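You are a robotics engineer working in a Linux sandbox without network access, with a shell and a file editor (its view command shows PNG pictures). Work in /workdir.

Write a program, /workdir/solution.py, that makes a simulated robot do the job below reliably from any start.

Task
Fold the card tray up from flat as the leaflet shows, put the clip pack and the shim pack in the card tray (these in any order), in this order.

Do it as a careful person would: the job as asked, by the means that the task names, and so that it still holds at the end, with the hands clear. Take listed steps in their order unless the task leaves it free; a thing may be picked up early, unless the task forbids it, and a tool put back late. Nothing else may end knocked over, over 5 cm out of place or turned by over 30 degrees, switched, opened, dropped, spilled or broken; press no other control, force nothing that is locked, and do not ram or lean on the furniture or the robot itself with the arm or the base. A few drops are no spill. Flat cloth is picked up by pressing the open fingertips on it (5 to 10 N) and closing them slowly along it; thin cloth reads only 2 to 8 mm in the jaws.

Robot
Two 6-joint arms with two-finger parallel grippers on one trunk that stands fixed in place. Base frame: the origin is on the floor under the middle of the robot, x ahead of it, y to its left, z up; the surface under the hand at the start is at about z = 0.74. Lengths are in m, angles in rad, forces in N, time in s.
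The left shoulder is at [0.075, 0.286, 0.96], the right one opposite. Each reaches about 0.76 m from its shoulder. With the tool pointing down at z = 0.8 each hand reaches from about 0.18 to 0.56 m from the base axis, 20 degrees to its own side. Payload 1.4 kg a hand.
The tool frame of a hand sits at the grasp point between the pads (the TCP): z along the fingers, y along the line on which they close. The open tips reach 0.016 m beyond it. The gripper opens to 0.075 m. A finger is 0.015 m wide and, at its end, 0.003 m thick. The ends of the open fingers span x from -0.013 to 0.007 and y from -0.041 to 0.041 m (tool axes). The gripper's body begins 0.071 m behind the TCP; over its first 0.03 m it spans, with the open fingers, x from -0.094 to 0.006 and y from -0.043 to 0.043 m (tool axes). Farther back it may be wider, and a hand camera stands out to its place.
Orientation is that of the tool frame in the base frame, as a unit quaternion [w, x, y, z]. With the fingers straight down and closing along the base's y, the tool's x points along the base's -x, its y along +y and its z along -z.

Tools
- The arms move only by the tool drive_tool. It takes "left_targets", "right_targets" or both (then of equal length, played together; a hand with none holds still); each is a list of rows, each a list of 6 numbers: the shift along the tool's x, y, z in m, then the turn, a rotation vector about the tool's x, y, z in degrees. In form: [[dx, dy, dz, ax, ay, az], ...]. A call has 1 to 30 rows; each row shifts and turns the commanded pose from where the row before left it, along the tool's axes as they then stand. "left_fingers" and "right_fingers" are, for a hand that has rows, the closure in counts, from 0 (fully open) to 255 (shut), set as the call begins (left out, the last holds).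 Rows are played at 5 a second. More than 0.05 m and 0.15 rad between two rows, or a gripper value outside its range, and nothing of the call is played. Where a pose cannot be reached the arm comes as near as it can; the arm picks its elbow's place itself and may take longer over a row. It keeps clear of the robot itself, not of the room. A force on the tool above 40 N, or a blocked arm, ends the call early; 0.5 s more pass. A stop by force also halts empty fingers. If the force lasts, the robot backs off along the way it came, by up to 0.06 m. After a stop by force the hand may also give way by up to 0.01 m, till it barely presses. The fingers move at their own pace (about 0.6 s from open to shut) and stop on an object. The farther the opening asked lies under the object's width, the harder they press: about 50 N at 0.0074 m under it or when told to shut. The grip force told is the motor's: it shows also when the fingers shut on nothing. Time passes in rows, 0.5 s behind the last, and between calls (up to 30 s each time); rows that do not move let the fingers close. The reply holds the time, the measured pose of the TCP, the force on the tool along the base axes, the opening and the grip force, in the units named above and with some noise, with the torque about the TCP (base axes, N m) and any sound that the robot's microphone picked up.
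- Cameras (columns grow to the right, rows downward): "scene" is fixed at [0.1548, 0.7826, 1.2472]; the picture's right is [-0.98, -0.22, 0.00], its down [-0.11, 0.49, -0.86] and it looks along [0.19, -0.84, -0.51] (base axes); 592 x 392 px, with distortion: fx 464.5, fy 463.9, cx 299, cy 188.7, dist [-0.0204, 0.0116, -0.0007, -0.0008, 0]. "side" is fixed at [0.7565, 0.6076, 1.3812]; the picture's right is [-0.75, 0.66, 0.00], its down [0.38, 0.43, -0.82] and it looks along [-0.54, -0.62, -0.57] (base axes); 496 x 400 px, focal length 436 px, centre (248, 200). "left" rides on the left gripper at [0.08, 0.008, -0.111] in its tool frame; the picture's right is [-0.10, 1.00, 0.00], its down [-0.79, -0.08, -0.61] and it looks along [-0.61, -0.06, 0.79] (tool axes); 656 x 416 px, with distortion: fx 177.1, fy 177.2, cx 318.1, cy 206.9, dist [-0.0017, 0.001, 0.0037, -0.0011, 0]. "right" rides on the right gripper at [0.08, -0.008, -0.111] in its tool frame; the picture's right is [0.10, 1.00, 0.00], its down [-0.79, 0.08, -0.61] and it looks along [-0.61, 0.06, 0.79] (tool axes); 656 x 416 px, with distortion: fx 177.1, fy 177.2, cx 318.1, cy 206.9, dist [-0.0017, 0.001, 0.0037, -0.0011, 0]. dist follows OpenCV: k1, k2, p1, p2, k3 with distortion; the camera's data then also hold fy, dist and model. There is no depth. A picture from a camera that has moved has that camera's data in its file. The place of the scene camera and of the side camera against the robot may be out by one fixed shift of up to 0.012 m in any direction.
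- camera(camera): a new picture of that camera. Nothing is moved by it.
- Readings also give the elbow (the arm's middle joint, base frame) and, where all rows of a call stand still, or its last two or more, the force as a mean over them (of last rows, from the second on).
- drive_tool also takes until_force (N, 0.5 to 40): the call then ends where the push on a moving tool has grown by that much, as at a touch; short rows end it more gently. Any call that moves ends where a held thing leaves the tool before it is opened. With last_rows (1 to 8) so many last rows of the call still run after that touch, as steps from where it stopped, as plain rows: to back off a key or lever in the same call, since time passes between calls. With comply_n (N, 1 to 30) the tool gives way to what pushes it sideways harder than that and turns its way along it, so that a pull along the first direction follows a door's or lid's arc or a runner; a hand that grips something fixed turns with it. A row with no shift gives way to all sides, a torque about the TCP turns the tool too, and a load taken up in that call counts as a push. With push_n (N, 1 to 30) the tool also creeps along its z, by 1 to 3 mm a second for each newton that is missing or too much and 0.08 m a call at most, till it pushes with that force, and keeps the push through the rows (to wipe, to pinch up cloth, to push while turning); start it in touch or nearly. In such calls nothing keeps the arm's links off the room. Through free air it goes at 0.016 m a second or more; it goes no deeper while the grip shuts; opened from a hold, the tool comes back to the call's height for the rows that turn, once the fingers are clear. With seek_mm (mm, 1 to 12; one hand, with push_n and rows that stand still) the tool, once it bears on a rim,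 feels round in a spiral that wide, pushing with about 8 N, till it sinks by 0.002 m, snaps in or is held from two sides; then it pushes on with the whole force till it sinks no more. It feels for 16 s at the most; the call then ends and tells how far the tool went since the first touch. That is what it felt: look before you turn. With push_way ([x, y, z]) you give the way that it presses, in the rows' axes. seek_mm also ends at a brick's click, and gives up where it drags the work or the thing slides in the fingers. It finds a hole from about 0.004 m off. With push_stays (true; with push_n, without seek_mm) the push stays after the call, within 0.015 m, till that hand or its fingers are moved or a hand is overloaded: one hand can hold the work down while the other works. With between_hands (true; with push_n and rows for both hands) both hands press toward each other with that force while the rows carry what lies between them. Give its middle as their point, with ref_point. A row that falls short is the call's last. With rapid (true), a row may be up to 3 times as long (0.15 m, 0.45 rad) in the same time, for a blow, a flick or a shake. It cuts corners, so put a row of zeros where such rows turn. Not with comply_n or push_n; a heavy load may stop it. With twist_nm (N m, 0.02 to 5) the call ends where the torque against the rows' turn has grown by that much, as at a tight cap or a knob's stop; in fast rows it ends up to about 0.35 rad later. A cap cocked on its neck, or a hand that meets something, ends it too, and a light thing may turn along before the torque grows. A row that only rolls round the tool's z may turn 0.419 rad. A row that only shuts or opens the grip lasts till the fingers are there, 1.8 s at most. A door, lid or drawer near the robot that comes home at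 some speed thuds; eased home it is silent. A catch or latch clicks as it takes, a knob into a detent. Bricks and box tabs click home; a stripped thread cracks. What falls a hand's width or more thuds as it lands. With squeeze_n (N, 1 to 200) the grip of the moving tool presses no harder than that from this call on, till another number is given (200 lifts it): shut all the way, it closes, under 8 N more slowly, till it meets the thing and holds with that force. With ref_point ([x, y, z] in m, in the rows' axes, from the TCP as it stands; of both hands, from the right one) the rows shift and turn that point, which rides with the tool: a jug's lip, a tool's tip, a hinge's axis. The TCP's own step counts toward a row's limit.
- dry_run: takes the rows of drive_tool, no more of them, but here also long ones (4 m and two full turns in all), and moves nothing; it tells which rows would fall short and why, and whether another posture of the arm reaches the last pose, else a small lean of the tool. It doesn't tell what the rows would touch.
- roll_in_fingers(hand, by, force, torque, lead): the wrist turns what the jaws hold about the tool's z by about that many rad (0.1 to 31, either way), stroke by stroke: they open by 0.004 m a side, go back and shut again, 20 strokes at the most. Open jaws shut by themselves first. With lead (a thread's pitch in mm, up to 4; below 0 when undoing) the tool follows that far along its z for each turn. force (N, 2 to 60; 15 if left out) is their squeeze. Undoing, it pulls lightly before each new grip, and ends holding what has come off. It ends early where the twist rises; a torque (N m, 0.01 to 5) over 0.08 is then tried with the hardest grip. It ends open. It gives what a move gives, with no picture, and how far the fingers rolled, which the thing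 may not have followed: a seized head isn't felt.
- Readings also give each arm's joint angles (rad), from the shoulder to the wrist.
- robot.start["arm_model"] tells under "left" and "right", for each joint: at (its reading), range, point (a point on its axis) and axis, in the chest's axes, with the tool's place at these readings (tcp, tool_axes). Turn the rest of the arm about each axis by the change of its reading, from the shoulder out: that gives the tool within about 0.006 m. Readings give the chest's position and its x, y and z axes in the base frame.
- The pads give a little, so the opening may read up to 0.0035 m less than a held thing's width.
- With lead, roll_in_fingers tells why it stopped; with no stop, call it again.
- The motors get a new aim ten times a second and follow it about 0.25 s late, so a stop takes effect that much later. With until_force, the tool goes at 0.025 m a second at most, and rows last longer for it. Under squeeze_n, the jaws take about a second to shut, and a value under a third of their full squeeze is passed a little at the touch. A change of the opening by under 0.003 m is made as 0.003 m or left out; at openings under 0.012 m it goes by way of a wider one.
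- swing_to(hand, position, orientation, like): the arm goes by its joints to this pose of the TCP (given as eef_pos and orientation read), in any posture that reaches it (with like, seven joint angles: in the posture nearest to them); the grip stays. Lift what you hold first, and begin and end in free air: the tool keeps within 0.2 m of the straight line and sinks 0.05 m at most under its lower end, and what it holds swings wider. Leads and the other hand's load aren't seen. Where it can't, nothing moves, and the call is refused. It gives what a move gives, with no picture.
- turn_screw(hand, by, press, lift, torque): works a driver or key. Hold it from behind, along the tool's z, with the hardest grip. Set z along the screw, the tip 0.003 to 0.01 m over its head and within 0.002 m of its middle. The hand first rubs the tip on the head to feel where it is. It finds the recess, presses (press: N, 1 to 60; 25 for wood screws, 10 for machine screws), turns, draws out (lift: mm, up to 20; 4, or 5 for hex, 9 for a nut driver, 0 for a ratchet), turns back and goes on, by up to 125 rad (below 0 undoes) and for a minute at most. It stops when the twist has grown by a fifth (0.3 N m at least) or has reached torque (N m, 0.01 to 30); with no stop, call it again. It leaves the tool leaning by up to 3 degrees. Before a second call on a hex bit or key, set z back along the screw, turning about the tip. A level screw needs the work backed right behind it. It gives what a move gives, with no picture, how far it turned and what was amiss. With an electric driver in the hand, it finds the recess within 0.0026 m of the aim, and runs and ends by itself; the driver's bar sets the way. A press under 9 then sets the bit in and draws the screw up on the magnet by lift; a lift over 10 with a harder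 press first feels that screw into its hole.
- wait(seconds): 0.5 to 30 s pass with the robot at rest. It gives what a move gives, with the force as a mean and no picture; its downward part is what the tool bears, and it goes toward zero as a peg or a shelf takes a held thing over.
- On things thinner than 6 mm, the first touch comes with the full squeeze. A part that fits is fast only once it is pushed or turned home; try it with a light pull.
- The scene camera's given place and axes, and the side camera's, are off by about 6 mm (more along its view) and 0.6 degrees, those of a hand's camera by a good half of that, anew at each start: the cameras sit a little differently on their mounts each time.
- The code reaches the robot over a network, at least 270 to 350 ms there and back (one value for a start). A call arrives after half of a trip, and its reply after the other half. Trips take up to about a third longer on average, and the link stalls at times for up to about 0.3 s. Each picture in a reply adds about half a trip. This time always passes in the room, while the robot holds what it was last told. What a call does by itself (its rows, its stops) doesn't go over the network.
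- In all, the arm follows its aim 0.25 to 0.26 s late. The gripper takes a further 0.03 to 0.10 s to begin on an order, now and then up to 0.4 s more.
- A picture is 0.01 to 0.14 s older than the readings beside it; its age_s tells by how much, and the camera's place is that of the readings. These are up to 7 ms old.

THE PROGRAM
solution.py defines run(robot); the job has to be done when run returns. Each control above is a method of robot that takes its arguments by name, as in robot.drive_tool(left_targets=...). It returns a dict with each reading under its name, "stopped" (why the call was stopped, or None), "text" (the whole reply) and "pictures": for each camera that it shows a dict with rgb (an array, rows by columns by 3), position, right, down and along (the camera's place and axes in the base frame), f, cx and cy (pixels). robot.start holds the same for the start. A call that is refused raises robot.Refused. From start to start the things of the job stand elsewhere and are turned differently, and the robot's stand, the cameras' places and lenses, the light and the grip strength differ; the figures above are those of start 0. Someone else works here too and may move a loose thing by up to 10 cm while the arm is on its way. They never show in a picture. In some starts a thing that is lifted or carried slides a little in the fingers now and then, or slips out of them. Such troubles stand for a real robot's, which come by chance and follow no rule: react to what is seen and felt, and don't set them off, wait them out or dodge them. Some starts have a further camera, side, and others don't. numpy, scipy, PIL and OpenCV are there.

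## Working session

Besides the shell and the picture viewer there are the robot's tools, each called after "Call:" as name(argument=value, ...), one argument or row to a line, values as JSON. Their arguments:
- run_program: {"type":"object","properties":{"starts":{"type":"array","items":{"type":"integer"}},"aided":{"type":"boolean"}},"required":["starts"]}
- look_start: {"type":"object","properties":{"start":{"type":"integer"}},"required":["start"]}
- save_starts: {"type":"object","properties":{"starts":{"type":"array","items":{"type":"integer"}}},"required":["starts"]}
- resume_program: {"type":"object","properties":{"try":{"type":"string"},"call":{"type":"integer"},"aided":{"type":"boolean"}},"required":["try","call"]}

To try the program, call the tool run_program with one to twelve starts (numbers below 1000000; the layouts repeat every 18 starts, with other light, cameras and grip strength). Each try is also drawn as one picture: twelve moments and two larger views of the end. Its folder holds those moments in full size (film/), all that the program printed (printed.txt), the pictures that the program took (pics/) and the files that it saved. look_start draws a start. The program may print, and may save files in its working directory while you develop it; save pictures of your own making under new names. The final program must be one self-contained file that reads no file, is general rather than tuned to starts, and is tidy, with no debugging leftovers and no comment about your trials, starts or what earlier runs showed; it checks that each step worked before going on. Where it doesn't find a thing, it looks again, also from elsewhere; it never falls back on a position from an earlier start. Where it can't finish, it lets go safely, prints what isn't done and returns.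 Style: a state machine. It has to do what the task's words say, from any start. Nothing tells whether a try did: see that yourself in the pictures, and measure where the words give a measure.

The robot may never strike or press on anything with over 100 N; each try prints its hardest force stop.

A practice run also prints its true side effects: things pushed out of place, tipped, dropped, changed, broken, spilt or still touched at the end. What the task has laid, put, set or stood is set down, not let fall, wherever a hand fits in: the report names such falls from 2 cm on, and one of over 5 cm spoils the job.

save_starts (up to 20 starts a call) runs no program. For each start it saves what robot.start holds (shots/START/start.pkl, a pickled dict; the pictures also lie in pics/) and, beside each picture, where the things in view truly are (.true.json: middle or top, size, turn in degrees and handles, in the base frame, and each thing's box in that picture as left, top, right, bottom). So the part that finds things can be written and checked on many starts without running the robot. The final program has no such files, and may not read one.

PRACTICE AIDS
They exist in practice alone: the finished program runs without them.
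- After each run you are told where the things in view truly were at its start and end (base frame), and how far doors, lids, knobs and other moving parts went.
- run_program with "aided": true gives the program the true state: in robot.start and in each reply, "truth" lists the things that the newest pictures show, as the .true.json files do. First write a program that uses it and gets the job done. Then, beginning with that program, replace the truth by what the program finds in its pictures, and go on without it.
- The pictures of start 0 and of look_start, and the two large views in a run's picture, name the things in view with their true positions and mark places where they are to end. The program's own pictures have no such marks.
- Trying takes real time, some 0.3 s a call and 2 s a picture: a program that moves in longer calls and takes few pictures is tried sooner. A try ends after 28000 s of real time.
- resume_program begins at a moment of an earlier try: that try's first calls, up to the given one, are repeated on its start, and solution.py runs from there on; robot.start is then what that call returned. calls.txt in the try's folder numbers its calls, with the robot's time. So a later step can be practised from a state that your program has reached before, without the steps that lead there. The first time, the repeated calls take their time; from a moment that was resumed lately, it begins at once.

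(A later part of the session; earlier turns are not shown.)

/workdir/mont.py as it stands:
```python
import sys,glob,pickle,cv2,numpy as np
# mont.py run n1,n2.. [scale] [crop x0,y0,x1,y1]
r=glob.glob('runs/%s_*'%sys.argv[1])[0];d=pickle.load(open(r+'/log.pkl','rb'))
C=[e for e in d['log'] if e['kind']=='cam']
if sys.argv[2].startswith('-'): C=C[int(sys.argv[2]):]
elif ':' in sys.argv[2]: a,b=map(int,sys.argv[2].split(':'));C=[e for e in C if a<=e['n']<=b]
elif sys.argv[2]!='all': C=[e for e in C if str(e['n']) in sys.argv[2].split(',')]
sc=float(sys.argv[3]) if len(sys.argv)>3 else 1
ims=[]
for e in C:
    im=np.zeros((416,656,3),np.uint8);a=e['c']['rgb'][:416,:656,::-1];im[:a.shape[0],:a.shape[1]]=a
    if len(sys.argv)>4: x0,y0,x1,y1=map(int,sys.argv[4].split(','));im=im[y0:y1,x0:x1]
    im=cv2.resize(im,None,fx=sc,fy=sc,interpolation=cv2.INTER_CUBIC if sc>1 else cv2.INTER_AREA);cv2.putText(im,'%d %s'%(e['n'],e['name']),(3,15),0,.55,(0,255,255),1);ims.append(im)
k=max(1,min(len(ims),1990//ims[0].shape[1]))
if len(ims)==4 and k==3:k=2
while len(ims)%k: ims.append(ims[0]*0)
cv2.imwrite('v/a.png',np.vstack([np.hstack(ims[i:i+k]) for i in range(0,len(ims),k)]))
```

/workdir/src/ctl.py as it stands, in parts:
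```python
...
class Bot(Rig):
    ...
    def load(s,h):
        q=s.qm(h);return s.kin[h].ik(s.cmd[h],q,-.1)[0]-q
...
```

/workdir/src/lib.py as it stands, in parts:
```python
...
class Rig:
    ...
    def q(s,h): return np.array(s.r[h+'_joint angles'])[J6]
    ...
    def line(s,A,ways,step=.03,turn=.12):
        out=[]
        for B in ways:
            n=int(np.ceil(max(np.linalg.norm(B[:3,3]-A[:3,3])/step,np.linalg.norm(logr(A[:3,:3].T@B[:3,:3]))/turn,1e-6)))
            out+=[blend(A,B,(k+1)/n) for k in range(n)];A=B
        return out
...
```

Call:
run_program(
  starts=[6,11],
  aided=true,
)

```text
start 6: the program ran to its end; ended at 124 s after 67 calls; force stops 0; side effects: none; picture: runs/021_start6/film.png
truly, at the start (base frame, m): card tray middle [0.438, -0.08, 0.741], turned -90.0 degrees; clip pack middle [0.43, 0.351, 0.753], turned -19.0 degrees; card tray inside top [0.442, -0.08, 0.743], turned -90.0 degrees; shim pack middle [0.593, -0.368, 0.751], turned -32.0 degrees; card tray right front ear middle [0.34, -0.214, 0.741], turned to 0.0 degrees (shut 90.0, open 0.0); card tray front wall middle [0.34, -0.079, 0.741], turned to 0.0 degrees (shut 90.0, open 0.0); card tray right outer wall middle [0.437, -0.22, 0.741], turned to 0.0 degrees (shut 90.0, open 0.0); card tray right wall top middle [0.437, -0.255, 0.741], turned to 0.0 degrees (shut 90.0, open 0.0); card tray right inner wall middle [0.437, -0.289, 0.741], turned to 0.0 degrees (shut 90.0, open 0.0); card tray left front ear middle [0.342, 0.056, 0.741], turned to 0.0 degrees (shut 90.0, open 0.0); card tray right back ear middle [0.534, -0.215, 0.741], turned to 0.0 degrees (shut 90.0, open 0.0); card tray back wall middle [0.536, -0.08, 0.741], turned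 to 0.0 degrees (shut 90.0, open 0.0); card tray left outer wall middle [0.439, 0.06, 0.741], turned to 0.0 degrees (shut 90.0, open 0.0); card tray left wall top middle [0.439, 0.095, 0.741], turned to 0.0 degrees (shut 90.0, open 0.0); card tray left inner wall middle [0.439, 0.129, 0.741], turned to 0.0 degrees (shut 90.0, open 0.0); card tray left back ear middle [0.535, 0.054, 0.741], turned to 0.0 degrees (shut 90.0, open 0.0)
truly, at the end (base frame, m): card tray middle [0.438, -0.08, 0.741], turned -90.0 degrees; clip pack middle [0.43, 0.351, 0.753], turned -19.0 degrees; card tray inside top [0.442, -0.08, 0.743], turned -90.0 degrees; shim pack middle [0.593, -0.368, 0.751], turned -32.0 degrees; card tray right front ear middle [0.34, -0.214, 0.741], turned to 0.0 degrees (shut 90.0, open 0.0); card tray right inner wall middle [0.437, -0.289, 0.741], turned to 0.0 degrees (shut 90.0, open 0.0); card tray right wall top middle [0.437, -0.255, 0.741], turned to 0.0 degrees (shut 90.0, open 0.0); card tray right outer wall middle [0.437, -0.22, 0.741], turned to 0.0 degrees (shut 90.0, open 0.0); card tray left inner wall middle [0.439, 0.129, 0.741], turned to 0.0 degrees (shut 90.0, open 0.0); card tray right back ear middle [0.534, -0.215, 0.741], turned to 0.0 degrees (shut 90.0, open 0.0); card tray front wall middle [0.34, -0.079, 0.741], turned to 0.0 degrees (shut 90.0, open 0.0); card tray left wall top middle [0.439, 0.095, 0.741], turned to 0.0 degrees (shut 90.0, open 0.0); card tray left front ear middle [0.342, 0.056, 0.741], turned to 0.0 degrees (shut 90.0, open 0.0); card tray left outer wall middle [0.439, 0.06, 0.741], turned to 0.0 degrees (shut 90.0, open 0.0); card tray back wall middle [0.536, -0.08, 0.741], turned to 0.0 degrees (shut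 90.0, open 0.0); card tray left back ear middle [0.535, 0.054, 0.741], turned to 0.0 degrees (shut 90.0, open 0.0)
truly, parts that move: card tray right front ear turns from 90 (shut) to 0 (open) degrees: 0 at the start, 0 to 0 on the way, 0 at the end; card tray front wall turns from 90 (shut) to 0 (open) degrees: 0 at the start, 0 to 0 on the way, 0 at the end; card tray right outer wall turns from 90 (shut) to 0 (open) degrees: 0 at the start, 0 to 0 on the way, 0 at the end; card tray right wall top turns from 90 (shut) to 0 (open) degrees: 0 at the start, 0 to 0 on the way, 0 at the end; card tray right inner wall turns from 90 (shut) to 0 (open) degrees: 0 at the start, 0 to 0 on the way, 0 at the end; card tray left front ear turns from 90 (shut) to 0 (open) degrees: 0 at the start, 0 to 0 on the way, 0 at the end; card tray right back ear turns from 90 (shut) to 0 (open) degrees: 0 at the start, 0 to 0 on the way, 0 at the end; card tray back wall turns from 90 (shut) to 0 (open) degrees: 0 at the start, 0 to 0 on the way, 0 at the end

start 11: the program ran to its end; ended at 121 s after 67 calls; force stops 0; side effects: none; picture: runs/021_start11/film.png
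truly, at the start (base frame, m): card tray middle [0.415, 0.143, 0.741], turned -83.0 degrees; clip pack middle [0.377, 0.558, 0.753], turned -97.0 degrees; card tray inside top [0.419, 0.143, 0.743], turned -83.0 degrees; shim pack middle [0.405, -0.214, 0.751], turned 140.0 degrees; card tray right front ear middle [0.336, -0.003, 0.741], turned to 0.0 degrees (shut 90.0, open 0.0); card tray left front ear middle [0.302, 0.264, 0.741], turned to 0.0 degrees (shut 90.0, open 0.0); card tray left inner wall middle [0.388, 0.35, 0.741], turned to 0.0 degrees (shut 90.0, open 0.0); card tray left wall top middle [0.393, 0.316, 0.741], turned to 0.0 degrees (shut 90.0, open 0.0); card tray left outer wall middle [0.397, 0.282, 0.741], turned to 0.0 degrees (shut 90.0, open 0.0); card tray right wall top middle [0.437, -0.031, 0.741], turned to 0.0 degrees (shut 90.0, open 0.0); card tray right outer wall middle [0.433, 0.004, 0.741], turned to 0.0 degrees (shut 90.0, open 0.0); card tray right inner wall middle [0.441, -0.065, 0.741], turned to 0.0 degrees (shut 90.0, open 0.0); card tray front wall middle [0.317, 0.13, 0.741], turned to 0.0 degrees (shut 90.0, open 0.0); card tray left back ear middle [0.494, 0.289, 0.741], turned to 0.0 degrees (shut 90.0, open 0.0); card tray right back ear middle [0.528, 0.021, 0.741], turned to 0.0 degrees (shut 90.0, open 0.0); card tray back wall middle [0.512, 0.155, 0.741], turned to 0.0 degrees (shut 90.0, open 0.0)
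truly, at the end (base frame, m): card tray middle [0.415, 0.143, 0.741], turned -83.0 degrees; clip pack middle [0.377, 0.558, 0.753], turned -97.0 degrees; card tray inside top [0.419, 0.143, 0.743], turned -83.0 degrees; shim pack middle [0.405, -0.214, 0.751], turned 140.0 degrees; card tray left wall top middle [0.393, 0.316, 0.741], turned to 0.0 degrees (shut 90.0, open 0.0); card tray left outer wall middle [0.397, 0.282, 0.741], turned to 0.0 degrees (shut 90.0, open 0.0); card tray left inner wall middle [0.388, 0.35, 0.741], turned to 0.0 degrees (shut 90.0, open 0.0); card tray left front ear middle [0.302, 0.264, 0.741], turned to 0.0 degrees (shut 90.0, open 0.0); card tray left back ear middle [0.494, 0.289, 0.741], turned to 0.0 degrees (shut 90.0, open 0.0); card tray front wall middle [0.317, 0.13, 0.741], turned to 0.0 degrees (shut 90.0, open 0.0); card tray back wall middle [0.512, 0.155, 0.741], turned to 0.0 degrees (shut 90.0, open 0.0); card tray right inner wall middle [0.441, -0.065, 0.741], turned to 0.0 degrees (shut 90.0, open 0.0); card tray right wall top middle [0.437, -0.031, 0.741], turned to 0.0 degrees (shut 90.0, open 0.0); card tray right front ear middle [0.336, -0.003, 0.741], turned to 0.0 degrees (shut 90.0, open 0.0); card tray right outer wall middle [0.433, 0.004, 0.741], turned to 0.0 degrees (shut 90.0, open 0.0); card tray right back ear middle [0.528, 0.021, 0.741], turned to 0.0 degrees (shut 90.0, open 0.0)
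truly, parts that move: card tray right front ear turns from 90 (shut) to 0 (open) degrees: 0 at the start, 0 to 0 on the way, 0 at the end; card tray left front ear turns from 90 (shut) to 0 (open) degrees: 0 at the start, 0 to 0 on the way, 0 at the end; card tray left inner wall turns from 90 (shut) to 0 (open) degrees: 0 at the start, 0 to 0 on the way, 0 at the end; card tray left wall top turns from 90 (shut) to 0 (open) degrees: 0 at the start, 0 to 0 on the way, 0 at the end; card tray left outer wall turns from 90 (shut) to 0 (open) degrees: 0 at the start, 0 to 0 on the way, 0 at the end; card tray right wall top turns from 90 (shut) to 0 (open) degrees: 0 at the start, 0 to 0 on the way, 0 at the end; card tray right outer wall turns from 90 (shut) to 0 (open) degrees: 0 at the start, 0 to 0 on the way, 0 at the end; card tray right inner wall turns from 90 (shut) to 0 (open) degrees: 0 at the start, 0 to 0 on the way, 0 at the end
```

```bash
cd /workdir; cat > an8.py <<'P'
import pickle,glob,numpy as np
import cv2
np.set_printoptions(precision=1,suppress=True,linewidth=200)
im=np.full((4*200,6*260,3),255,np.uint8)
for a,f in enumerate(sorted(glob.glob('runs/*/trk.pkl'))):
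    o=pickle.load(open(f,'rb'))
    for b,h in enumerate(('left','right')):
        qc=np.array([x[2][h][0] for x in o]);q=np.array([x[2][h][1] for x in o]);k=np.array([x[0] for x in o]);L=(qc-q)*1000;dq=np.diff(q,axis=0,prepend=q[:1])*1000
        for n in('dither0','dither1','dither2'): print(f[5:16],h,n,L[k==n].mean(0),L[k==n].std(0))
        print('wait',np.abs(dq[k=='wait']).max(0))
        for j in range(6):
            x0,y0=j*260+130,(2*a+b)*200+100;cv2.line(im,(x0-120,y0),(x0+120,y0),(200,200,200));cv2.line(im,(x0,y0-95),(x0,y0+95),(200,200,200))
            for i in range(1,len(o)):
                if k[i] in('big','small'): cv2.circle(im,(int(x0+22*np.arcsinh(dq[i,j]/3)),int(y0-2.5*L[i,j])),2,(0,0,255) if k[i]=='big' else (255,0,0),-1)
cv2.imwrite('v/a.png',im)
P
python3 an8.py
```

```text
021_start11 left dither0 [-1.  -5.8 -1.9 -3.6 -4.9 -2.8] [2.5 2.3 2.4 2.  5.6 4. ]
021_start11 left dither1 [-1.4 -1.9 -1.3 -2.4 -1.  -2.4] [1.4 1.2 2.4 1.2 1.3 2.6]
021_start11 left dither2 [-1.3  1.6 -0.6 -2.  -1.5 -1.7] [0.3 2.2 3.7 3.7 2.9 0.8]
wait [ 3.7  1.4  2.5  9.2 11.2 22.6]
021_start11 right dither0 [-1.4 -4.8 -5.  -0.7  0.1 -1.8] [1.6 2.9 1.7 1.3 1.5 1.8]
021_start11 right dither1 [ 0.2 -0.3 -0.4 -1.3  0.1 -0.3] [1.6 3.  2.6 1.9 1.4 1.8]
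021_start11 right dither2 [ 0.   0.1  0.8 -2.7  1.   0.2] [2.1 2.7 3.4 2.8 1.5 2. ]
wait [ 0.9  4.4  3.3  7.7 17.3 13. ]
021_start6/ left dither0 [-0.3 -6.5 -0.4 -7.3 -3.6 -0.4] [2.7 3.2 4.4 3.4 4.1 1.6]
021_start6/ left dither1 [ 0.5 -0.1 -2.2 -2.8 -0.4  1.3] [2.5 5.4 6.8 3.5 1.  2. ]
021_start6/ left dither2 [ 0.8  1.5  1.2 -4.8 -0.9  1.5] [2.4 3.  5.9 4.1 1.5 2.5]
wait [ 1.8  3.4  3.9  4.5  7.2 18.2]
021_start6/ right dither0 [-2.8 -5.8 -2.8 -3.5 -0.6 -3.7] [1.8 2.4 4.1 2.3 3.1 2. ]
021_start6/ right dither1 [-0.4 -4.7  2.3 -5.8 -0.6  1.6] [0.6 1.7 3.3 2.9 1.2 1.5]
021_start6/ right dither2 [-0.4  0.2  1.9 -2.6 -0.3  0.5] [0.7 3.7 1.6 1.8 1.9 2.2]
wait [ 2.7  1.3  2.9  4.9  8.6 14. ]
```

View /workdir/v/a.png

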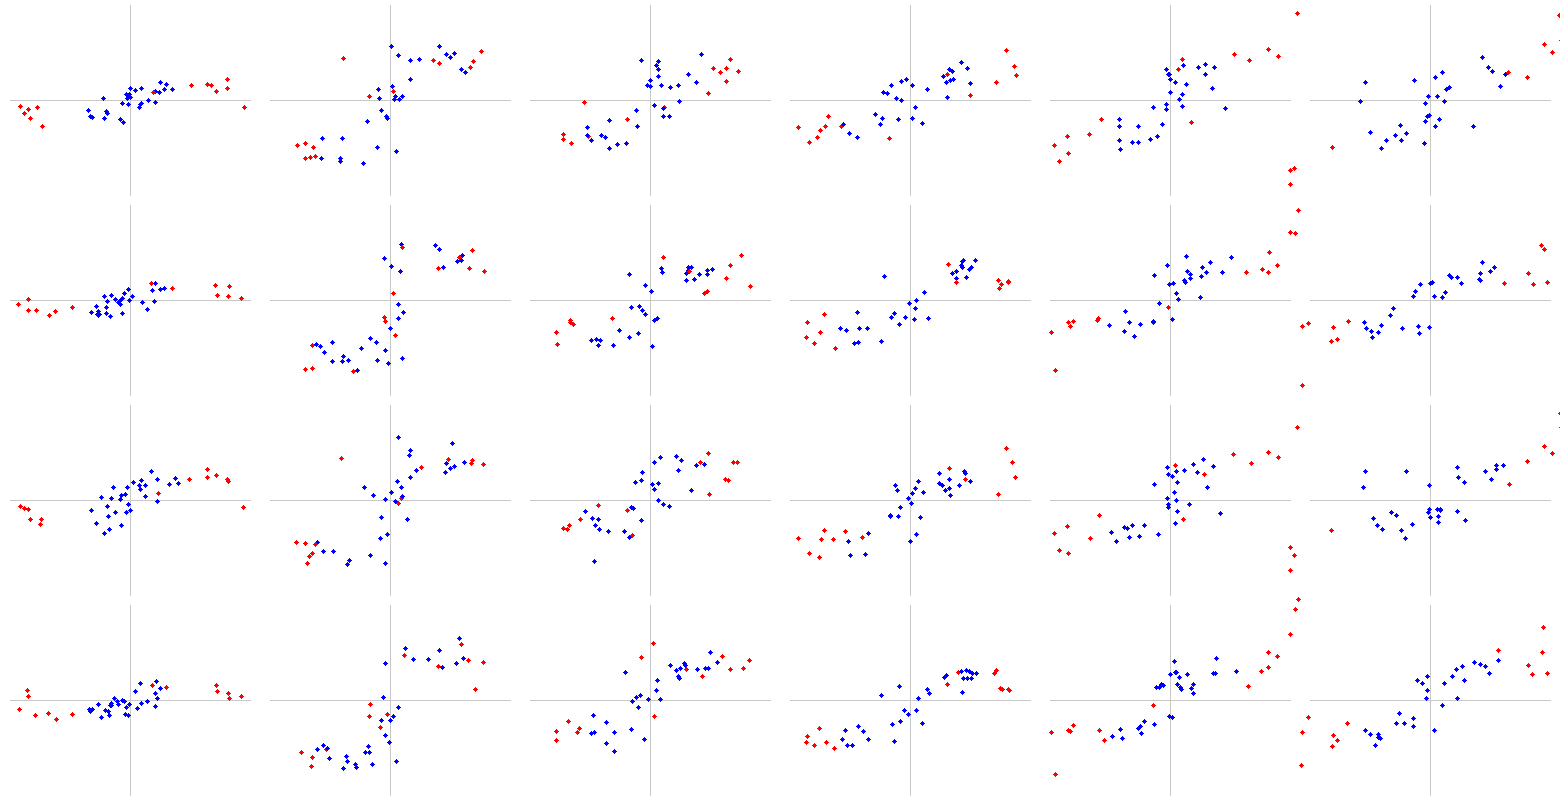

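```bash
cd /workdir; python3 mont.py 012 3,5,7,9,14,16 1
```

```text
(no output)
```

View /workdir/v/a.png

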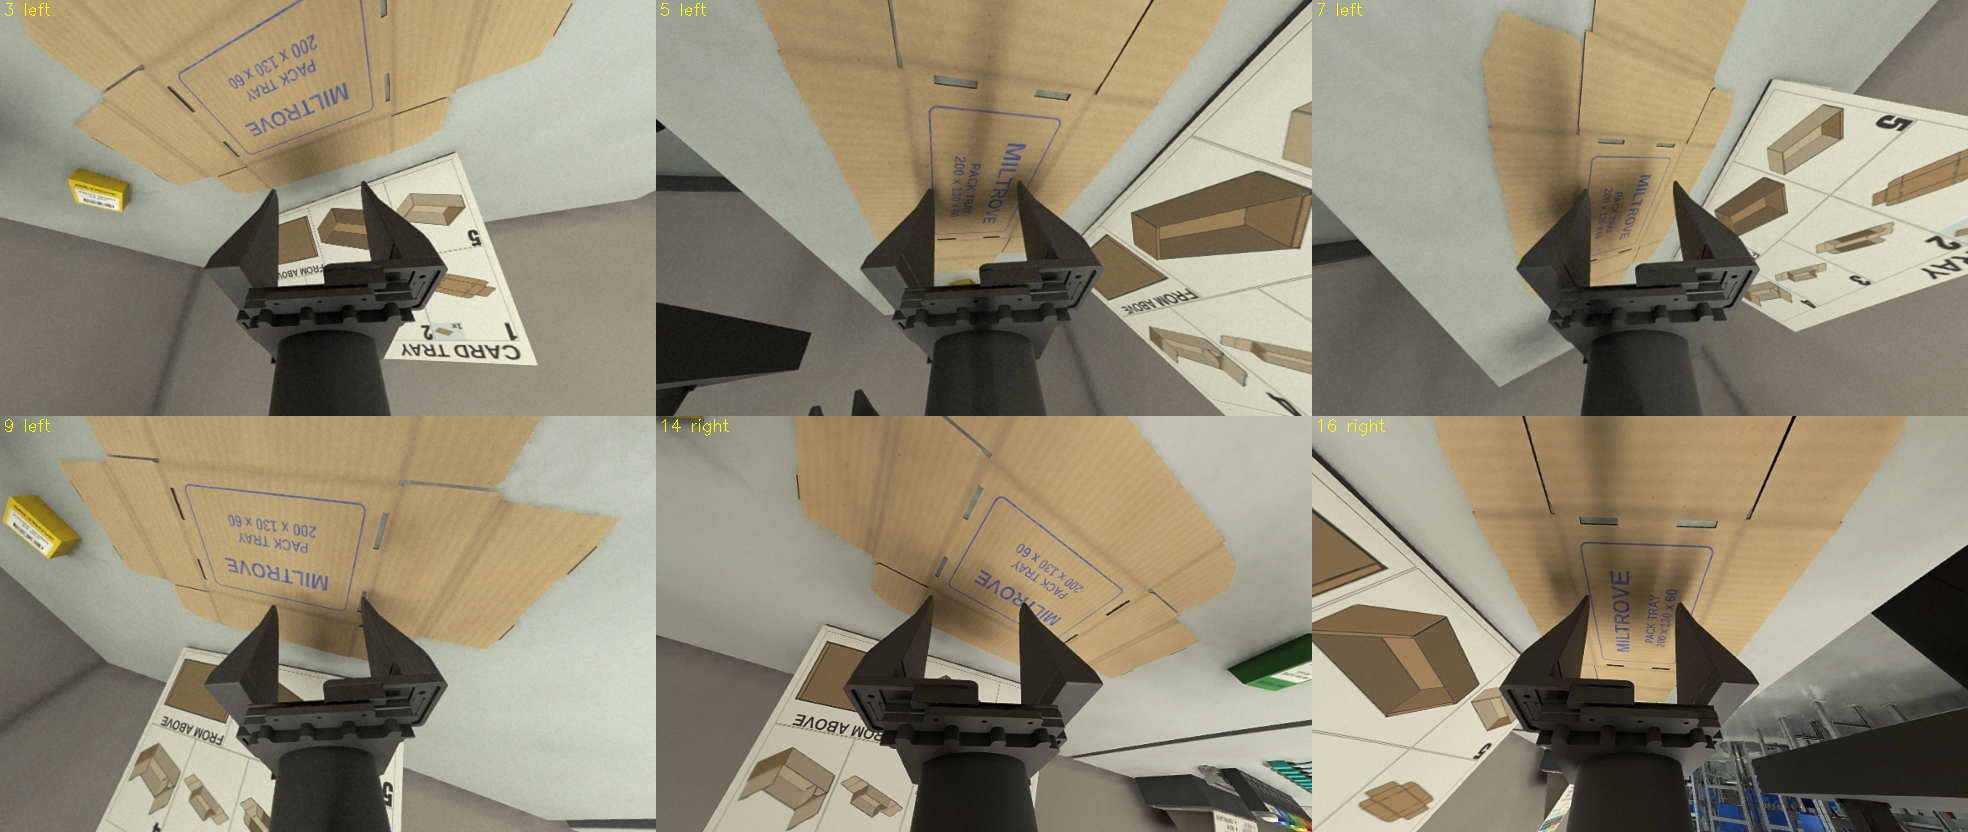

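```bash
cd /workdir && ls && wc -l src/*.py && cat mk.sh && cat src/lib.py
```

```text
__pycache__
an1.py
an2.py
an3.py
an4.py
an5.py
an6.py
an7.py
an8.py
mk.sh
mont.py
pics
rect0.py
rect1.py
res2.pkl
runs
shots
sim.py
solution.py
src
start0
summ.py
tm.npy
top.py
txt.py
v
  131 src/ctl.py
   12 src/d1.py
   24 src/d2.py
   17 src/d3.py
   18 src/e1.py
   21 src/e2.py
   16 src/e3.py
   21 src/e4.py
    4 src/e5.py
   10 src/hull.py
  105 src/lib.py
   26 src/ops.py
   75 src/vis.py
  480 total
#!/bin/bash
# usage: mk.sh exp [rundir mark]
cd /workdir; python3 - "$@" <<'P'
import sys,pickle,base64,zlib,numpy as np
s=''.join(open(f'src/{n}.py').read() for n in ['lib','vis','ctl','ops'])
enc=lambda o:'pickle.loads(__import__("zlib").decompress(__import__("base64").b64decode(%r)))'%base64.b64encode(zlib.compress(pickle.dumps(o)))
s+='PRINT=%s.astype(np.float32)/150\n'%enc(np.clip(np.load('tm.npy')*150,0,255).astype(np.uint8))
st=None
if len(sys.argv)>2:
    import glob;r=glob.glob('runs/%s_*'%sys.argv[2])[0];st=pickle.load(open(r+'/states.pkl','rb'))[sys.argv[3]];print('resume',r,'call',st['n'])
s+='STATE=%s\n'%enc(st)
s+=open(f'src/{sys.argv[1]}.py').read();open('solution.py','w').write(s);compile(s,'s','exec')
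P
import numpy as np, cv2, pickle, time
from scipy.spatial.transform import Rotation as Ro
from scipy.optimize import least_squares
np.set_printoptions(precision=4, suppress=True, linewidth=200)
HANDS=('left','right')
def pose(R=np.eye(3),p=(0,0,0)):
    T=np.eye(4);T[:3,:3]=R;T[:3,3]=p;return T
def rot(v): return Ro.from_rotvec(v).as_matrix()
def logr(R): return Ro.from_matrix(R).as_rotvec()
def Rx(d): return rot([np.radians(d),0,0])
def Ry(d): return rot([0,np.radians(d),0])
def Rz(d): return rot([0,0,np.radians(d)])
def inv(T): return pose(T[:3,:3].T,-T[:3,:3].T@T[:3,3])
def app(T,P): return np.asarray(P,float)@T[:3,:3].T+T[:3,3]
def qpose(p,q): return pose(Ro.from_quat([q[1],q[2],q[3],q[0]]).as_matrix(),p)
def quat(T):
    x,y,z,w=Ro.from_matrix(T[:3,:3]).as_quat();return [float(w),float(x),float(y),float(z)]
def ortho(R):
    u,s,v=np.linalg.svd(R);return u@v
DOWN=np.diag([-1.,1,-1])
def blend(A,B,s): return pose(A[:3,:3]@rot(s*logr(A[:3,:3].T@B[:3,:3])),A[:3,3]+s*(B[:3,3]-A[:3,3]))
J6=[0,1,3,4,5,6]
class Kin:
    def __init__(s,m,chest):
        s.at=np.array(m['at'])[J6];s.rng=np.array(m['range'])[J6]
        s.pt=np.array(m['point'])[J6]+chest;a=np.array(m['axis'])[J6];s.ax=a/np.linalg.norm(a,axis=1)[:,None]
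        s.T0=pose(ortho(np.array(m['tool_axes']).T),np.array(m['tcp'])+chest)
        s.K=[np.cross(np.eye(3),a) for a in s.ax]
    def chain(s,q):
        T=np.eye(4);A=np.zeros((6,3));P=np.zeros((6,3));E=np.eye(4)
        for i in range(6):
            A[i]=T[:3,:3]@s.ax[i];P[i]=T[:3,:3]@s.pt[i]+T[:3,3]
            d=q[i]-s.at[i];R=np.eye(3)+np.sin(d)*s.K[i]+(1-np.cos(d))*s.K[i]@s.K[i]
            E[:3,:3]=R;E[:3,3]=s.pt[i]-R@s.pt[i];T=T@E
        return T@s.T0,A,P
    def fk(s,q): return s.chain(q)[0]
    def jac(s,q):
        T,A,P=s.chain(q);return T,np.vstack([np.cross(A,T[:3,3]-P).T,A.T])
    def ik(s,G,q,margin=0.0,n=60):
        q=np.array(q,float)
        for _ in range(n):
            T,J=s.jac(q);e=np.r_[G[:3,3]-T[:3,3],logr(G[:3,:3]@T[:3,:3].T)]
            w=np.array([1,1,1,.2,.2,.2]);e=e*w;J=J*w[:,None]
            if np.linalg.norm(e)<2e-5: break
            dq=np.linalg.solve(J.T@J+1e-5*np.eye(6),J.T@e);dq*=min(1,.4/np.abs(dq).max())
            q=np.clip(q+dq,s.rng[:,0]+margin,s.rng[:,1]-margin)
        return q,np.linalg.norm(e)
def campose(c): return pose(ortho(np.array([c['right'],c['down'],c['along']]).T),c['position'])
def project(c,Q):
    z=np.maximum(Q[...,2],1e-3);x=Q[...,0]/z;y=Q[...,1]/z;k1,k2,p1,p2,k3=c.get('dist',np.zeros(5));r=np.minimum(x*x+y*y,9)
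    s=1+r*(k1+r*(k2+r*k3))
    return np.stack([c['f']*(x*s+2*p1*x*y+p2*(r+2*x*x))+c['cx'],c.get('fy',c['f'])*(y*s+p1*(r+2*y*y)+2*p2*x*y)+c['cy']],-1)
class Rig:
    def __init__(s,robot,model=None):
        s.robot=robot;s.r=robot.start;s.log=[];s.n=0
        s.model=model or robot.start['arm_model']
        s.kin={h:Kin(s.model[h],np.array([0,0,.96])) for h in HANDS}
        s.cmd={h:s.read(h) for h in HANDS};s.truth=robot.start.get('truth')
    def read(s,h): return qpose(s.r[h+'_eef_pos'],s.r[h+'_orientation'])
    def q(s,h): return np.array(s.r[h+'_joint angles'])[J6]
    def force(s,h): return np.array(s.r.get(h+'_mean force',s.r[h+'_ft_force']))
    def took(s,r,kind):
        s.r=r;s.n+=1;s.truth=r.get('truth')
        s.log.append(dict(kind=kind,n=s.n,r={k:v for k,v in r.items() if k!='pictures'},cmd={h:s.cmd[h].copy() for h in HANDS}))
        if r['stopped']: print('STOP',s.n,r['stopped'])
        for l in r['text'].split('\n'):
            if not l.startswith(('t:','left_','right_','chest')) and 'joints allow' not in l and l.strip() and not (r['stopped'] and r['stopped'] in l): print('  !',s.n,l[:200])
        for h in HANDS:
            if r['stopped'] or h+' hand out of reach' in r['text']: s.lost(h)
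        return r
    def lost(s,h): s.cmd[h]=s.read(h)
    def swing(s,h,T):
        r=s.robot.swing_to(hand=h,position=[float(x) for x in T[:3,3]],orientation=quat(T));s.cmd[h]=T.copy();return s.took(r,'swing')
    def cam(s,name):
        r=s.robot.camera(camera=name);c=r['pictures'][name];s.n+=1;s.truth=r.get('truth')
        s.log.append(dict(kind='cam',n=s.n,name=name,c=c,r={k:v for k,v in s.r.items() if k!='pictures'},truth=s.truth,cmd={h:s.cmd[h].copy() for h in HANDS}))
        return c
    def play(s,paths,fingers={},**kw):
        n=max(len(p) for p in paths.values())
        for i in range(0,n,30):
            a={}
            for h,p in paths.items():
                rows=[]
                for k in range(i,min(n,i+30)):
                    T=p[min(k,len(p)-1)];D=inv(s.cmd[h])@T
                    rows.append([float(x) for x in np.r_[D[:3,3],np.degrees(logr(D[:3,:3]))]]);s.cmd[h]=T.copy()
                a[h+'_targets']=rows
                if h in fingers and i==0: a[h+'_fingers']=int(fingers[h])
            r=s.took(s.robot.drive_tool(**a,**kw),'drive')
            if r['stopped'] or 'out of reach' in r['text']: break
        return r
    def line(s,A,ways,step=.03,turn=.12):
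        out=[]
        for B in ways:
            n=int(np.ceil(max(np.linalg.norm(B[:3,3]-A[:3,3])/step,np.linalg.norm(logr(A[:3,:3].T@B[:3,:3]))/turn,1e-6)))
            out+=[blend(A,B,(k+1)/n) for k in range(n)];A=B
        return out
    def go(s,h,ways,step=.03,f=None,still=0,**kw):
        if isinstance(ways,np.ndarray): ways=[ways]
        p=s.line(s.cmd[h],ways,step);return s.play({h:p+[p[-1]]*still},{} if f is None else {h:f},**kw)
    def save(s): pickle.dump(dict(log=s.log,model=s.model,start={k:v for k,v in s.robot.start.items()}),open('log.pkl','wb'))
    def things(s): return {t['name']:t for t in s.truth or []}
    def angles(s):
        sh={'right':'R','left':'L','front':'f','back':'b','ear':'E','outer':'O','inner':'I','wall':'','top':'T'}
        return ' '.join(sorted(''.join(sh[w] for w in n.split()[2:])+'=%.0f'%t['now'] for n,t in s.things().items() if 'now' in t and abs(t['now'])>0.4))
```

```bash
cd /workdir && cat src/ctl.py && cat src/ops.py
```

```text
LAG=np.array([.005,.023,.015,.015,.013,.012]);KP=np.array([80,80,80,10,10,10.])
PRI=np.r_[[.02,.025,.025,.03,.03,.04],[.003]*3,[.02]*3,[.005]*3,[.012]*3,[.004,.006,.012],[.004,.002,.002,.003,.003,.003]]
NP=len(PRI);TOP=.743
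def twist(A,B): return np.r_[B[:3,3]-A[:3,3],logr(B[:3,:3]@A[:3,:3].T)]
def L1(v): return '('+' '.join('%.1f'%x for x in v)+')'
class Abort(Exception): pass
class Bot(Rig):
    def lost(s,h): raise Abort('lost '+h)
    def __init__(s,robot,state=None):
        super().__init__(robot,state and state['model'])
        s.x=np.zeros(3+2*NP);s.P=np.diag(np.r_[.02,.02,.1,PRI,PRI]**2)
        s.mount={h:np.zeros(6) for h in HANDS};s.tips={h:[] for h in HANDS};s.goal={};s.qd={h:s.q(h) for h in HANDS};s.sg={h:np.zeros(6) for h in HANDS}
        s.bias={h:np.zeros(6) for h in HANDS};s.F={h:np.zeros(6) for h in HANDS};s.flip=1;s.states={}
        if state: s.__dict__.update(state)
        else: s.goal={h:s.read(h) for h in HANDS}
    def mark(s,name):
        import copy
        s.states[name]=copy.deepcopy({k:getattr(s,k) for k in s.__dict__ if k not in('robot','r','log','kin','states','truth')});print('MARK',name,s.n)
        pickle.dump(s.states,open('states.pkl','wb'))
    def par(s,h,x=None): i=3+NP*HANDS.index(h);return (s.x if x is None else x)[i:i+NP]
    def qm(s,h): return s.kin[h].ik(s.read(h),s.q(h),-.1)[0]
    def load(s,h):
        q=s.qm(h);return s.kin[h].ik(s.cmd[h],q,-.1)[0]-q
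    def true(s,h,q,x=None,sg=0):
        p=s.par(h,x);k=s.kin[h];_,ax,pt=k.chain(q)
        com=np.array([(pt[2]+pt[1])/2,(pt[3]+pt[2])/2,pt[5]]);W=np.array([1.5,1.2,1.3])[:,None]*[0,0,-9.8]
        dq=p[:6]+p[21:27]*sg
        for j in(1,2,3): dq[j]+=p[17+j]*ax[j]@np.cross(com[j-1:]-pt[j],W[j-1:]).sum(0)
        T=k.fk(q+dq)@pose(rot(p[9:12]),p[6:9]);R=rot(p[15:18]);o=np.array([.35,0,.8])
        return pose(R,p[12:15]+o-R@o)@T
    def tray(s,x=None):
        x=s.x if x is None else x;return pose(rot([0,0,x[2]]),[x[0],x[1],TOP])
    def now(s,h): return s.true(h,s.qm(h),sg=np.tanh(s.load(h)/.005))
    def here(s,h): return inv(s.tray())@s.now(h)
    def look(s,h,flat=False,update=True,tips=False,mask=None):
        c=s.cam(h);X=inv(campose(c))@s.read(h)
        if tips:
            t=tips_seen(c,X,s.r[h+'_grip_width'])
            if t: s.tips[h]+=t;s.mount[h]=mount_fix(c,X,s.tips[h])
        X=X@pose(rot(s.mount[h][3:]),s.mount[h][:3]);q=s.qm(h);sg=np.tanh(s.load(h)/.005)
        f=lambda x:X@inv(s.true(h,q,x,sg))@s.tray(x)
        T0=f(s.x);T=T0@pose(Rz(-90*s.flip))
        if flat: T,cc,H=align(c,T,BLANK,1,[12,12,8,8,5,5,3,2])
        T,cc,H=align(c,T,PRINT,2,[2,1.5,1] if flat else [6,4,4,2,2,1.5,1],top=1.5,prior=(.01,.04),mask=mask)
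        G=np.kron(np.eye(2),Rz(-90*s.flip));H=G@H@G.T;T=T@pose(Rz(90*s.flip));c['T']=T;c['X']=X
        d=lambda A:(lambda D:np.r_[D[:3,3],logr(D[:3,:3])])(inv(T0)@A)
        z=d(T);e=(inv(T)@X)[:3,3]-(inv(T0)@X)[:3,3]
        print('look',h,s.n,'cc %.2f'%cc,'tip moves',(e*1000).round(1),np.degrees(z[3:]).round(1))
        if update and cc>.7:
            J=np.array([d(f(s.x+1e-5*u))/1e-5 for u in np.eye(len(s.x))]).T
            Rm=np.linalg.inv(H)+np.diag(np.r_[[.0005]*3,[.003]*3]**2)
            K=s.P@J.T@np.linalg.inv(J@s.P@J.T+Rm);s.x=s.x+K@z;s.P=s.P-K@J@s.P
        return c
    def loosen(s,a=.004): s.P[:3,:3]+=np.diag([a,a,a*8])**2
    def solve(s,h,T,q):
        for _ in range(3):
            G=s.kin[h].fk(q)@inv(s.true(h,q))@T;q,e=s.kin[h].ik(G,q,.03)
        if e>.004: raise Abort('UNREACH %s %.4f %s'%(h,e,q.round(2)))
        return q
    def cmds(s,h,path,F=None):
        out=[];F0=np.r_[s.F[h],0,0,0][:6];F=F0 if F is None else np.array(F,float)
        for i,T in enumerate(path):
            q=s.solve(h,T,s.qd[h]);s.sg[h]=np.clip(s.sg[h]+(q-s.qd[h])/.003,-1,1);s.qd[h]=q
            f=F0+(F-F0)*min(1,(i+1)/min(len(path),4))
            out.append(s.kin[h].fk(np.clip(q+.85*LAG*s.sg[h]+s.bias[h]+s.kin[h].jac(q)[1].T@f/KP,*s.kin[h].rng.T)))
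        s.goal[h]=path[-1];s.F[h]=F
        return s.line(s.cmd[h],out,.049,.145)
    def move(s,ways,step=.025,f={},F={},still=0,turn=.1,at=(0,0,.016),**kw):
        "ways, forces in the tray's frame"
        Tr=s.tray();P={}
        for h,w in ways.items():
            w=[w] if isinstance(w,np.ndarray) else w
            W=None
            if h in F:
                W=Tr[:3,:3]@np.array(F[h],float);W=np.r_[W,np.cross(Tr[:3,:3]@w[-1][:3,:3]@np.array(at),W)]
            p=s.cmds(h,s.line(s.goal[h],[Tr@T for T in w],step,turn),W);P[h]=p+[p[-1]]*still
        return s.play(P,f,**kw)
    def err(s,h): return twist(s.goal[h],s.now(h))
    def settle(s,h,tol=.001,n=3):
        for i in range(n):
            e=s.err(h)
            if np.linalg.norm(e[:3])<tol: break
            qm=s.qm(h);l=s.load(h);d=-np.linalg.solve(s.kin[h].jac(qm)[1],e);s.qd[h]=qm+d
            big=np.abs(d)>.0015;sg=np.sign(d)
            l=np.where(big,sg*np.maximum(l*sg,.8*LAG),l);s.sg[h]=np.where(big,sg,s.sg[h])
            s.play({h:s.line(s.cmd[h],[s.kin[h].fk(qm+d*big+l)],.049,.145)})
        return s.err(h)
    def say(s,tag,*hs):
        t=s.things().get('card tray',{})
        print(tag,s.n,*['%s p%s e%s r%s F%s w%.1f/%.0f'%(h[0],L1(1000*app(s.here(h),[0,0,.016])),L1(1000*s.tray()[:3,:3].T@s.err(h)[:3]),L1(57.3*s.tray()[:3,:3].T@s.err(h)[3:]),L1(s.tray()[:3,:3].T@s.force(h)),1000*s.r[h+'_grip_width'],s.r[h+'_gripper_force']) for h in hs],'|',s.angles(),*([(*np.round(np.array(t['centre'])*1000).astype(int).tolist(),int(t['yaw']),t['tilt'])] if t else []))
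BLANK=blank_template(1)
def tool(p,yaw=0,rx=0,ry=0,at=(0,0,.016)):
    "tip at p (mm, tray frame); rx, ry: lean about the tray's X, Y"
    R=Ry(ry)@Rx(rx)@Rz(yaw)@DOWN;return pose(R,np.array(p)/1000-R@np.array(at))
def calibrate(g):
    t=g.things()['card tray'];yaw=t['yaw'];g.flip=1 if yaw<0 else -1
    g.x[:3]=[*t['centre'][:2],np.radians(yaw+90*g.flip)]
    g.move({h:inv(g.tray())@pose(Rz(-sg*20)@DOWN,[.3,sg*.3,.92]) for h,sg in(('left',1),('right',-1))},step=.04)
    for h,sg in(('left',1),('right',-1)):
        home=inv(g.tray())@g.goal[h]
        for p,yaw,rx,ry in[((30,30,90),-20,0,-15),((0,20,40),-80,-10,-10),((-30,60,30),-70,0,-30),((50,40,30),10,-15,0),((20,-10,50),-40,-25,-10)]:
            g.move({h:tool((p[0],sg*p[1],p[2]),sg*yaw,sg*rx,ry)},f={h:0},step=.035);g.look(h,flat=True,tips=True);g.say('cal',h)
        g.move({h:home},step=.04)
    print(g.mount)
SG={'left':1,'right':-1}
def drag(g,x,y,yaw):
    both=lambda f:{h:f(SG[h]) for h in HANDS}
    g.move(both(lambda s:[tool((0,s*130,60),-s*45),tool((0,s*130,8),-s*45)]),f=both(lambda s:0))
    g.move(both(lambda s:tool((0,s*130,-1),-s*45)),F=both(lambda s:(0,0,-5)),step=.003);g.say('press','left','right')
    A=g.tray();a={h:g.here(h) for h in HANDS};D=inv(A)@pose(Rz(yaw),[x,y,TOP]);d=D[:2,3]/np.linalg.norm(D[:2,3])
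    g.move(both(lambda s:D@tool((0,s*130,-1),-s*45)),F=both(lambda s:(*d*1.5,-5)),step=.01);g.say('dragged','left','right')
    g.move(both(lambda s:D@tool((0,s*130,-1),-s*45)),F=both(lambda s:(0,0,-5)),still=1)
    p=[app(g.now(h),[0,0,.016]) for h in HANDS];p0=[app(A@a[h],[0,0,.016]) for h in HANDS]
    ang=lambda p:np.arctan2(*(p[0]-p[1])[1::-1]);g.x[2]+=ang(p)-ang(p0);g.x[:2]+=(np.mean(p,0)-np.mean(p0,0))[:2];g.loosen(.1)
    g.move(both(lambda s:[tool((0,s*130,10),-s*45),tool((0,s*130,60),-s*45,0,0)]),F=both(lambda s:(0,0,0)),step=.015)
    for h in HANDS: g.look(h,flat=True)
    print(g.x[:3])
def run(robot):
    g=Bot(robot,STATE)
    try: job(g)
    except Abort as e: print('ABORT',e)
    finally: g.save()
def track(g):
    t=g.things().get('card tray')
    if not t: return
    e=g.things().get('card tray left outer wall'),g.things().get('card tray right outer wall');yaw=np.radians(t['yaw'])
    if all(e):
        d=np.subtract(e[0]['pivot'],e[1]['pivot']);yaw+=(np.arctan2(d[1],d[0])-yaw+np.pi/2)%np.pi-np.pi/2
    p=np.r_[t['centre'][:2],yaw]
    if hasattr(g,'tp'): g.x[:3]+=p-g.tp
    g.tp=p
def wall(g,h,side,Y=20,lean=22,top=46):
    s=SG[h];fin=lambda w:np.array((0,-side*s*w,.016))
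    T=lambda x,z,a,at:tool((side*x,Y,z),-s*90,-s*lean,-side*a,at)
    o=fin(-.0375);i=fin(.0375)
    g.move({h:[T(138,30,-5,o),T(138,5,-5,o)]},f={h:0})
    g.move({h:[T(138,-3,-5,o),T(121,-3,-5,o)]},F={h:(0,0,-3)},at=o,step=.004);g.say('slid',h)
    g.move({h:T(46,-1,-2.5,i)},F={h:(0,0,-24)},at=i,step=.001);g.say('down',h)
    g.move({h:T(46,-1,-2.5,i)},f={h:255},squeeze_n=12,still=3);g.say('pinch',h)
    w=g.r[h+'_grip_width']/2+.001;x=83.5-1000*w
    for a in np.linspace(-2,top,7)[1:]:
        i=fin(g.r[h+'_grip_width']/2+.001)
        g.move({h:T(x,-1,a,i)},F={h:(0,0,-24)},at=i,turn=.04,f={h:255},squeeze_n=12+a/100);g.say('lift%d'%a,h)
    g.move({h:T(x,1,a,i)},F={h:(0,0,0)},at=i,f={h:0},still=2);g.say('open',h)
    g.move({h:T(x+5,60,a*.5,i)},step=.015);track(g);g.say('up',h)
def wall2(g,h,side,Y=20,lean=15,over=19):
    s=SG[h];fin=lambda w:np.array((0,-side*s*w,.016))
    T=lambda x,z,a,at:tool((side*x,Y,z),-s*90,-s*lean,-side*a,at)
    i=fin(.0375)
    g.move({h:[T(52,60,0,i),T(52,5,0,i)]},f={h:0})
    g.move({h:T(52,-1,0,i)},F={h:(0,0,-8)},at=i,step=.002);g.say('down',h)
    for w in(50,30,12):
        g.move({h:T(52+(75-w)*.15,-1,0,fin(w/2000))},F={h:(0,0,-8)},at=fin(w/2000),step=.003,f={h:255*(1-w/75)},squeeze_n=20);g.say('w%d'%w,h)
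    g.move({h:T(66.5,0,0,fin(0))},f={h:255},squeeze_n=20,still=2);g.say('shut',h)
    g.move({h:T(66.5,0,over,fin(0))},F={h:(0,0,-8)},turn=.06,still=5);g.say('over',h)
    g.move({h:T(66.5,2,2,fin(0))},F={h:(0,0,0)},f={h:170},turn=.1);g.say('open',h)
    g.move({h:T(66.5,80,2,fin(0))});track(g);g.say('up',h)
```

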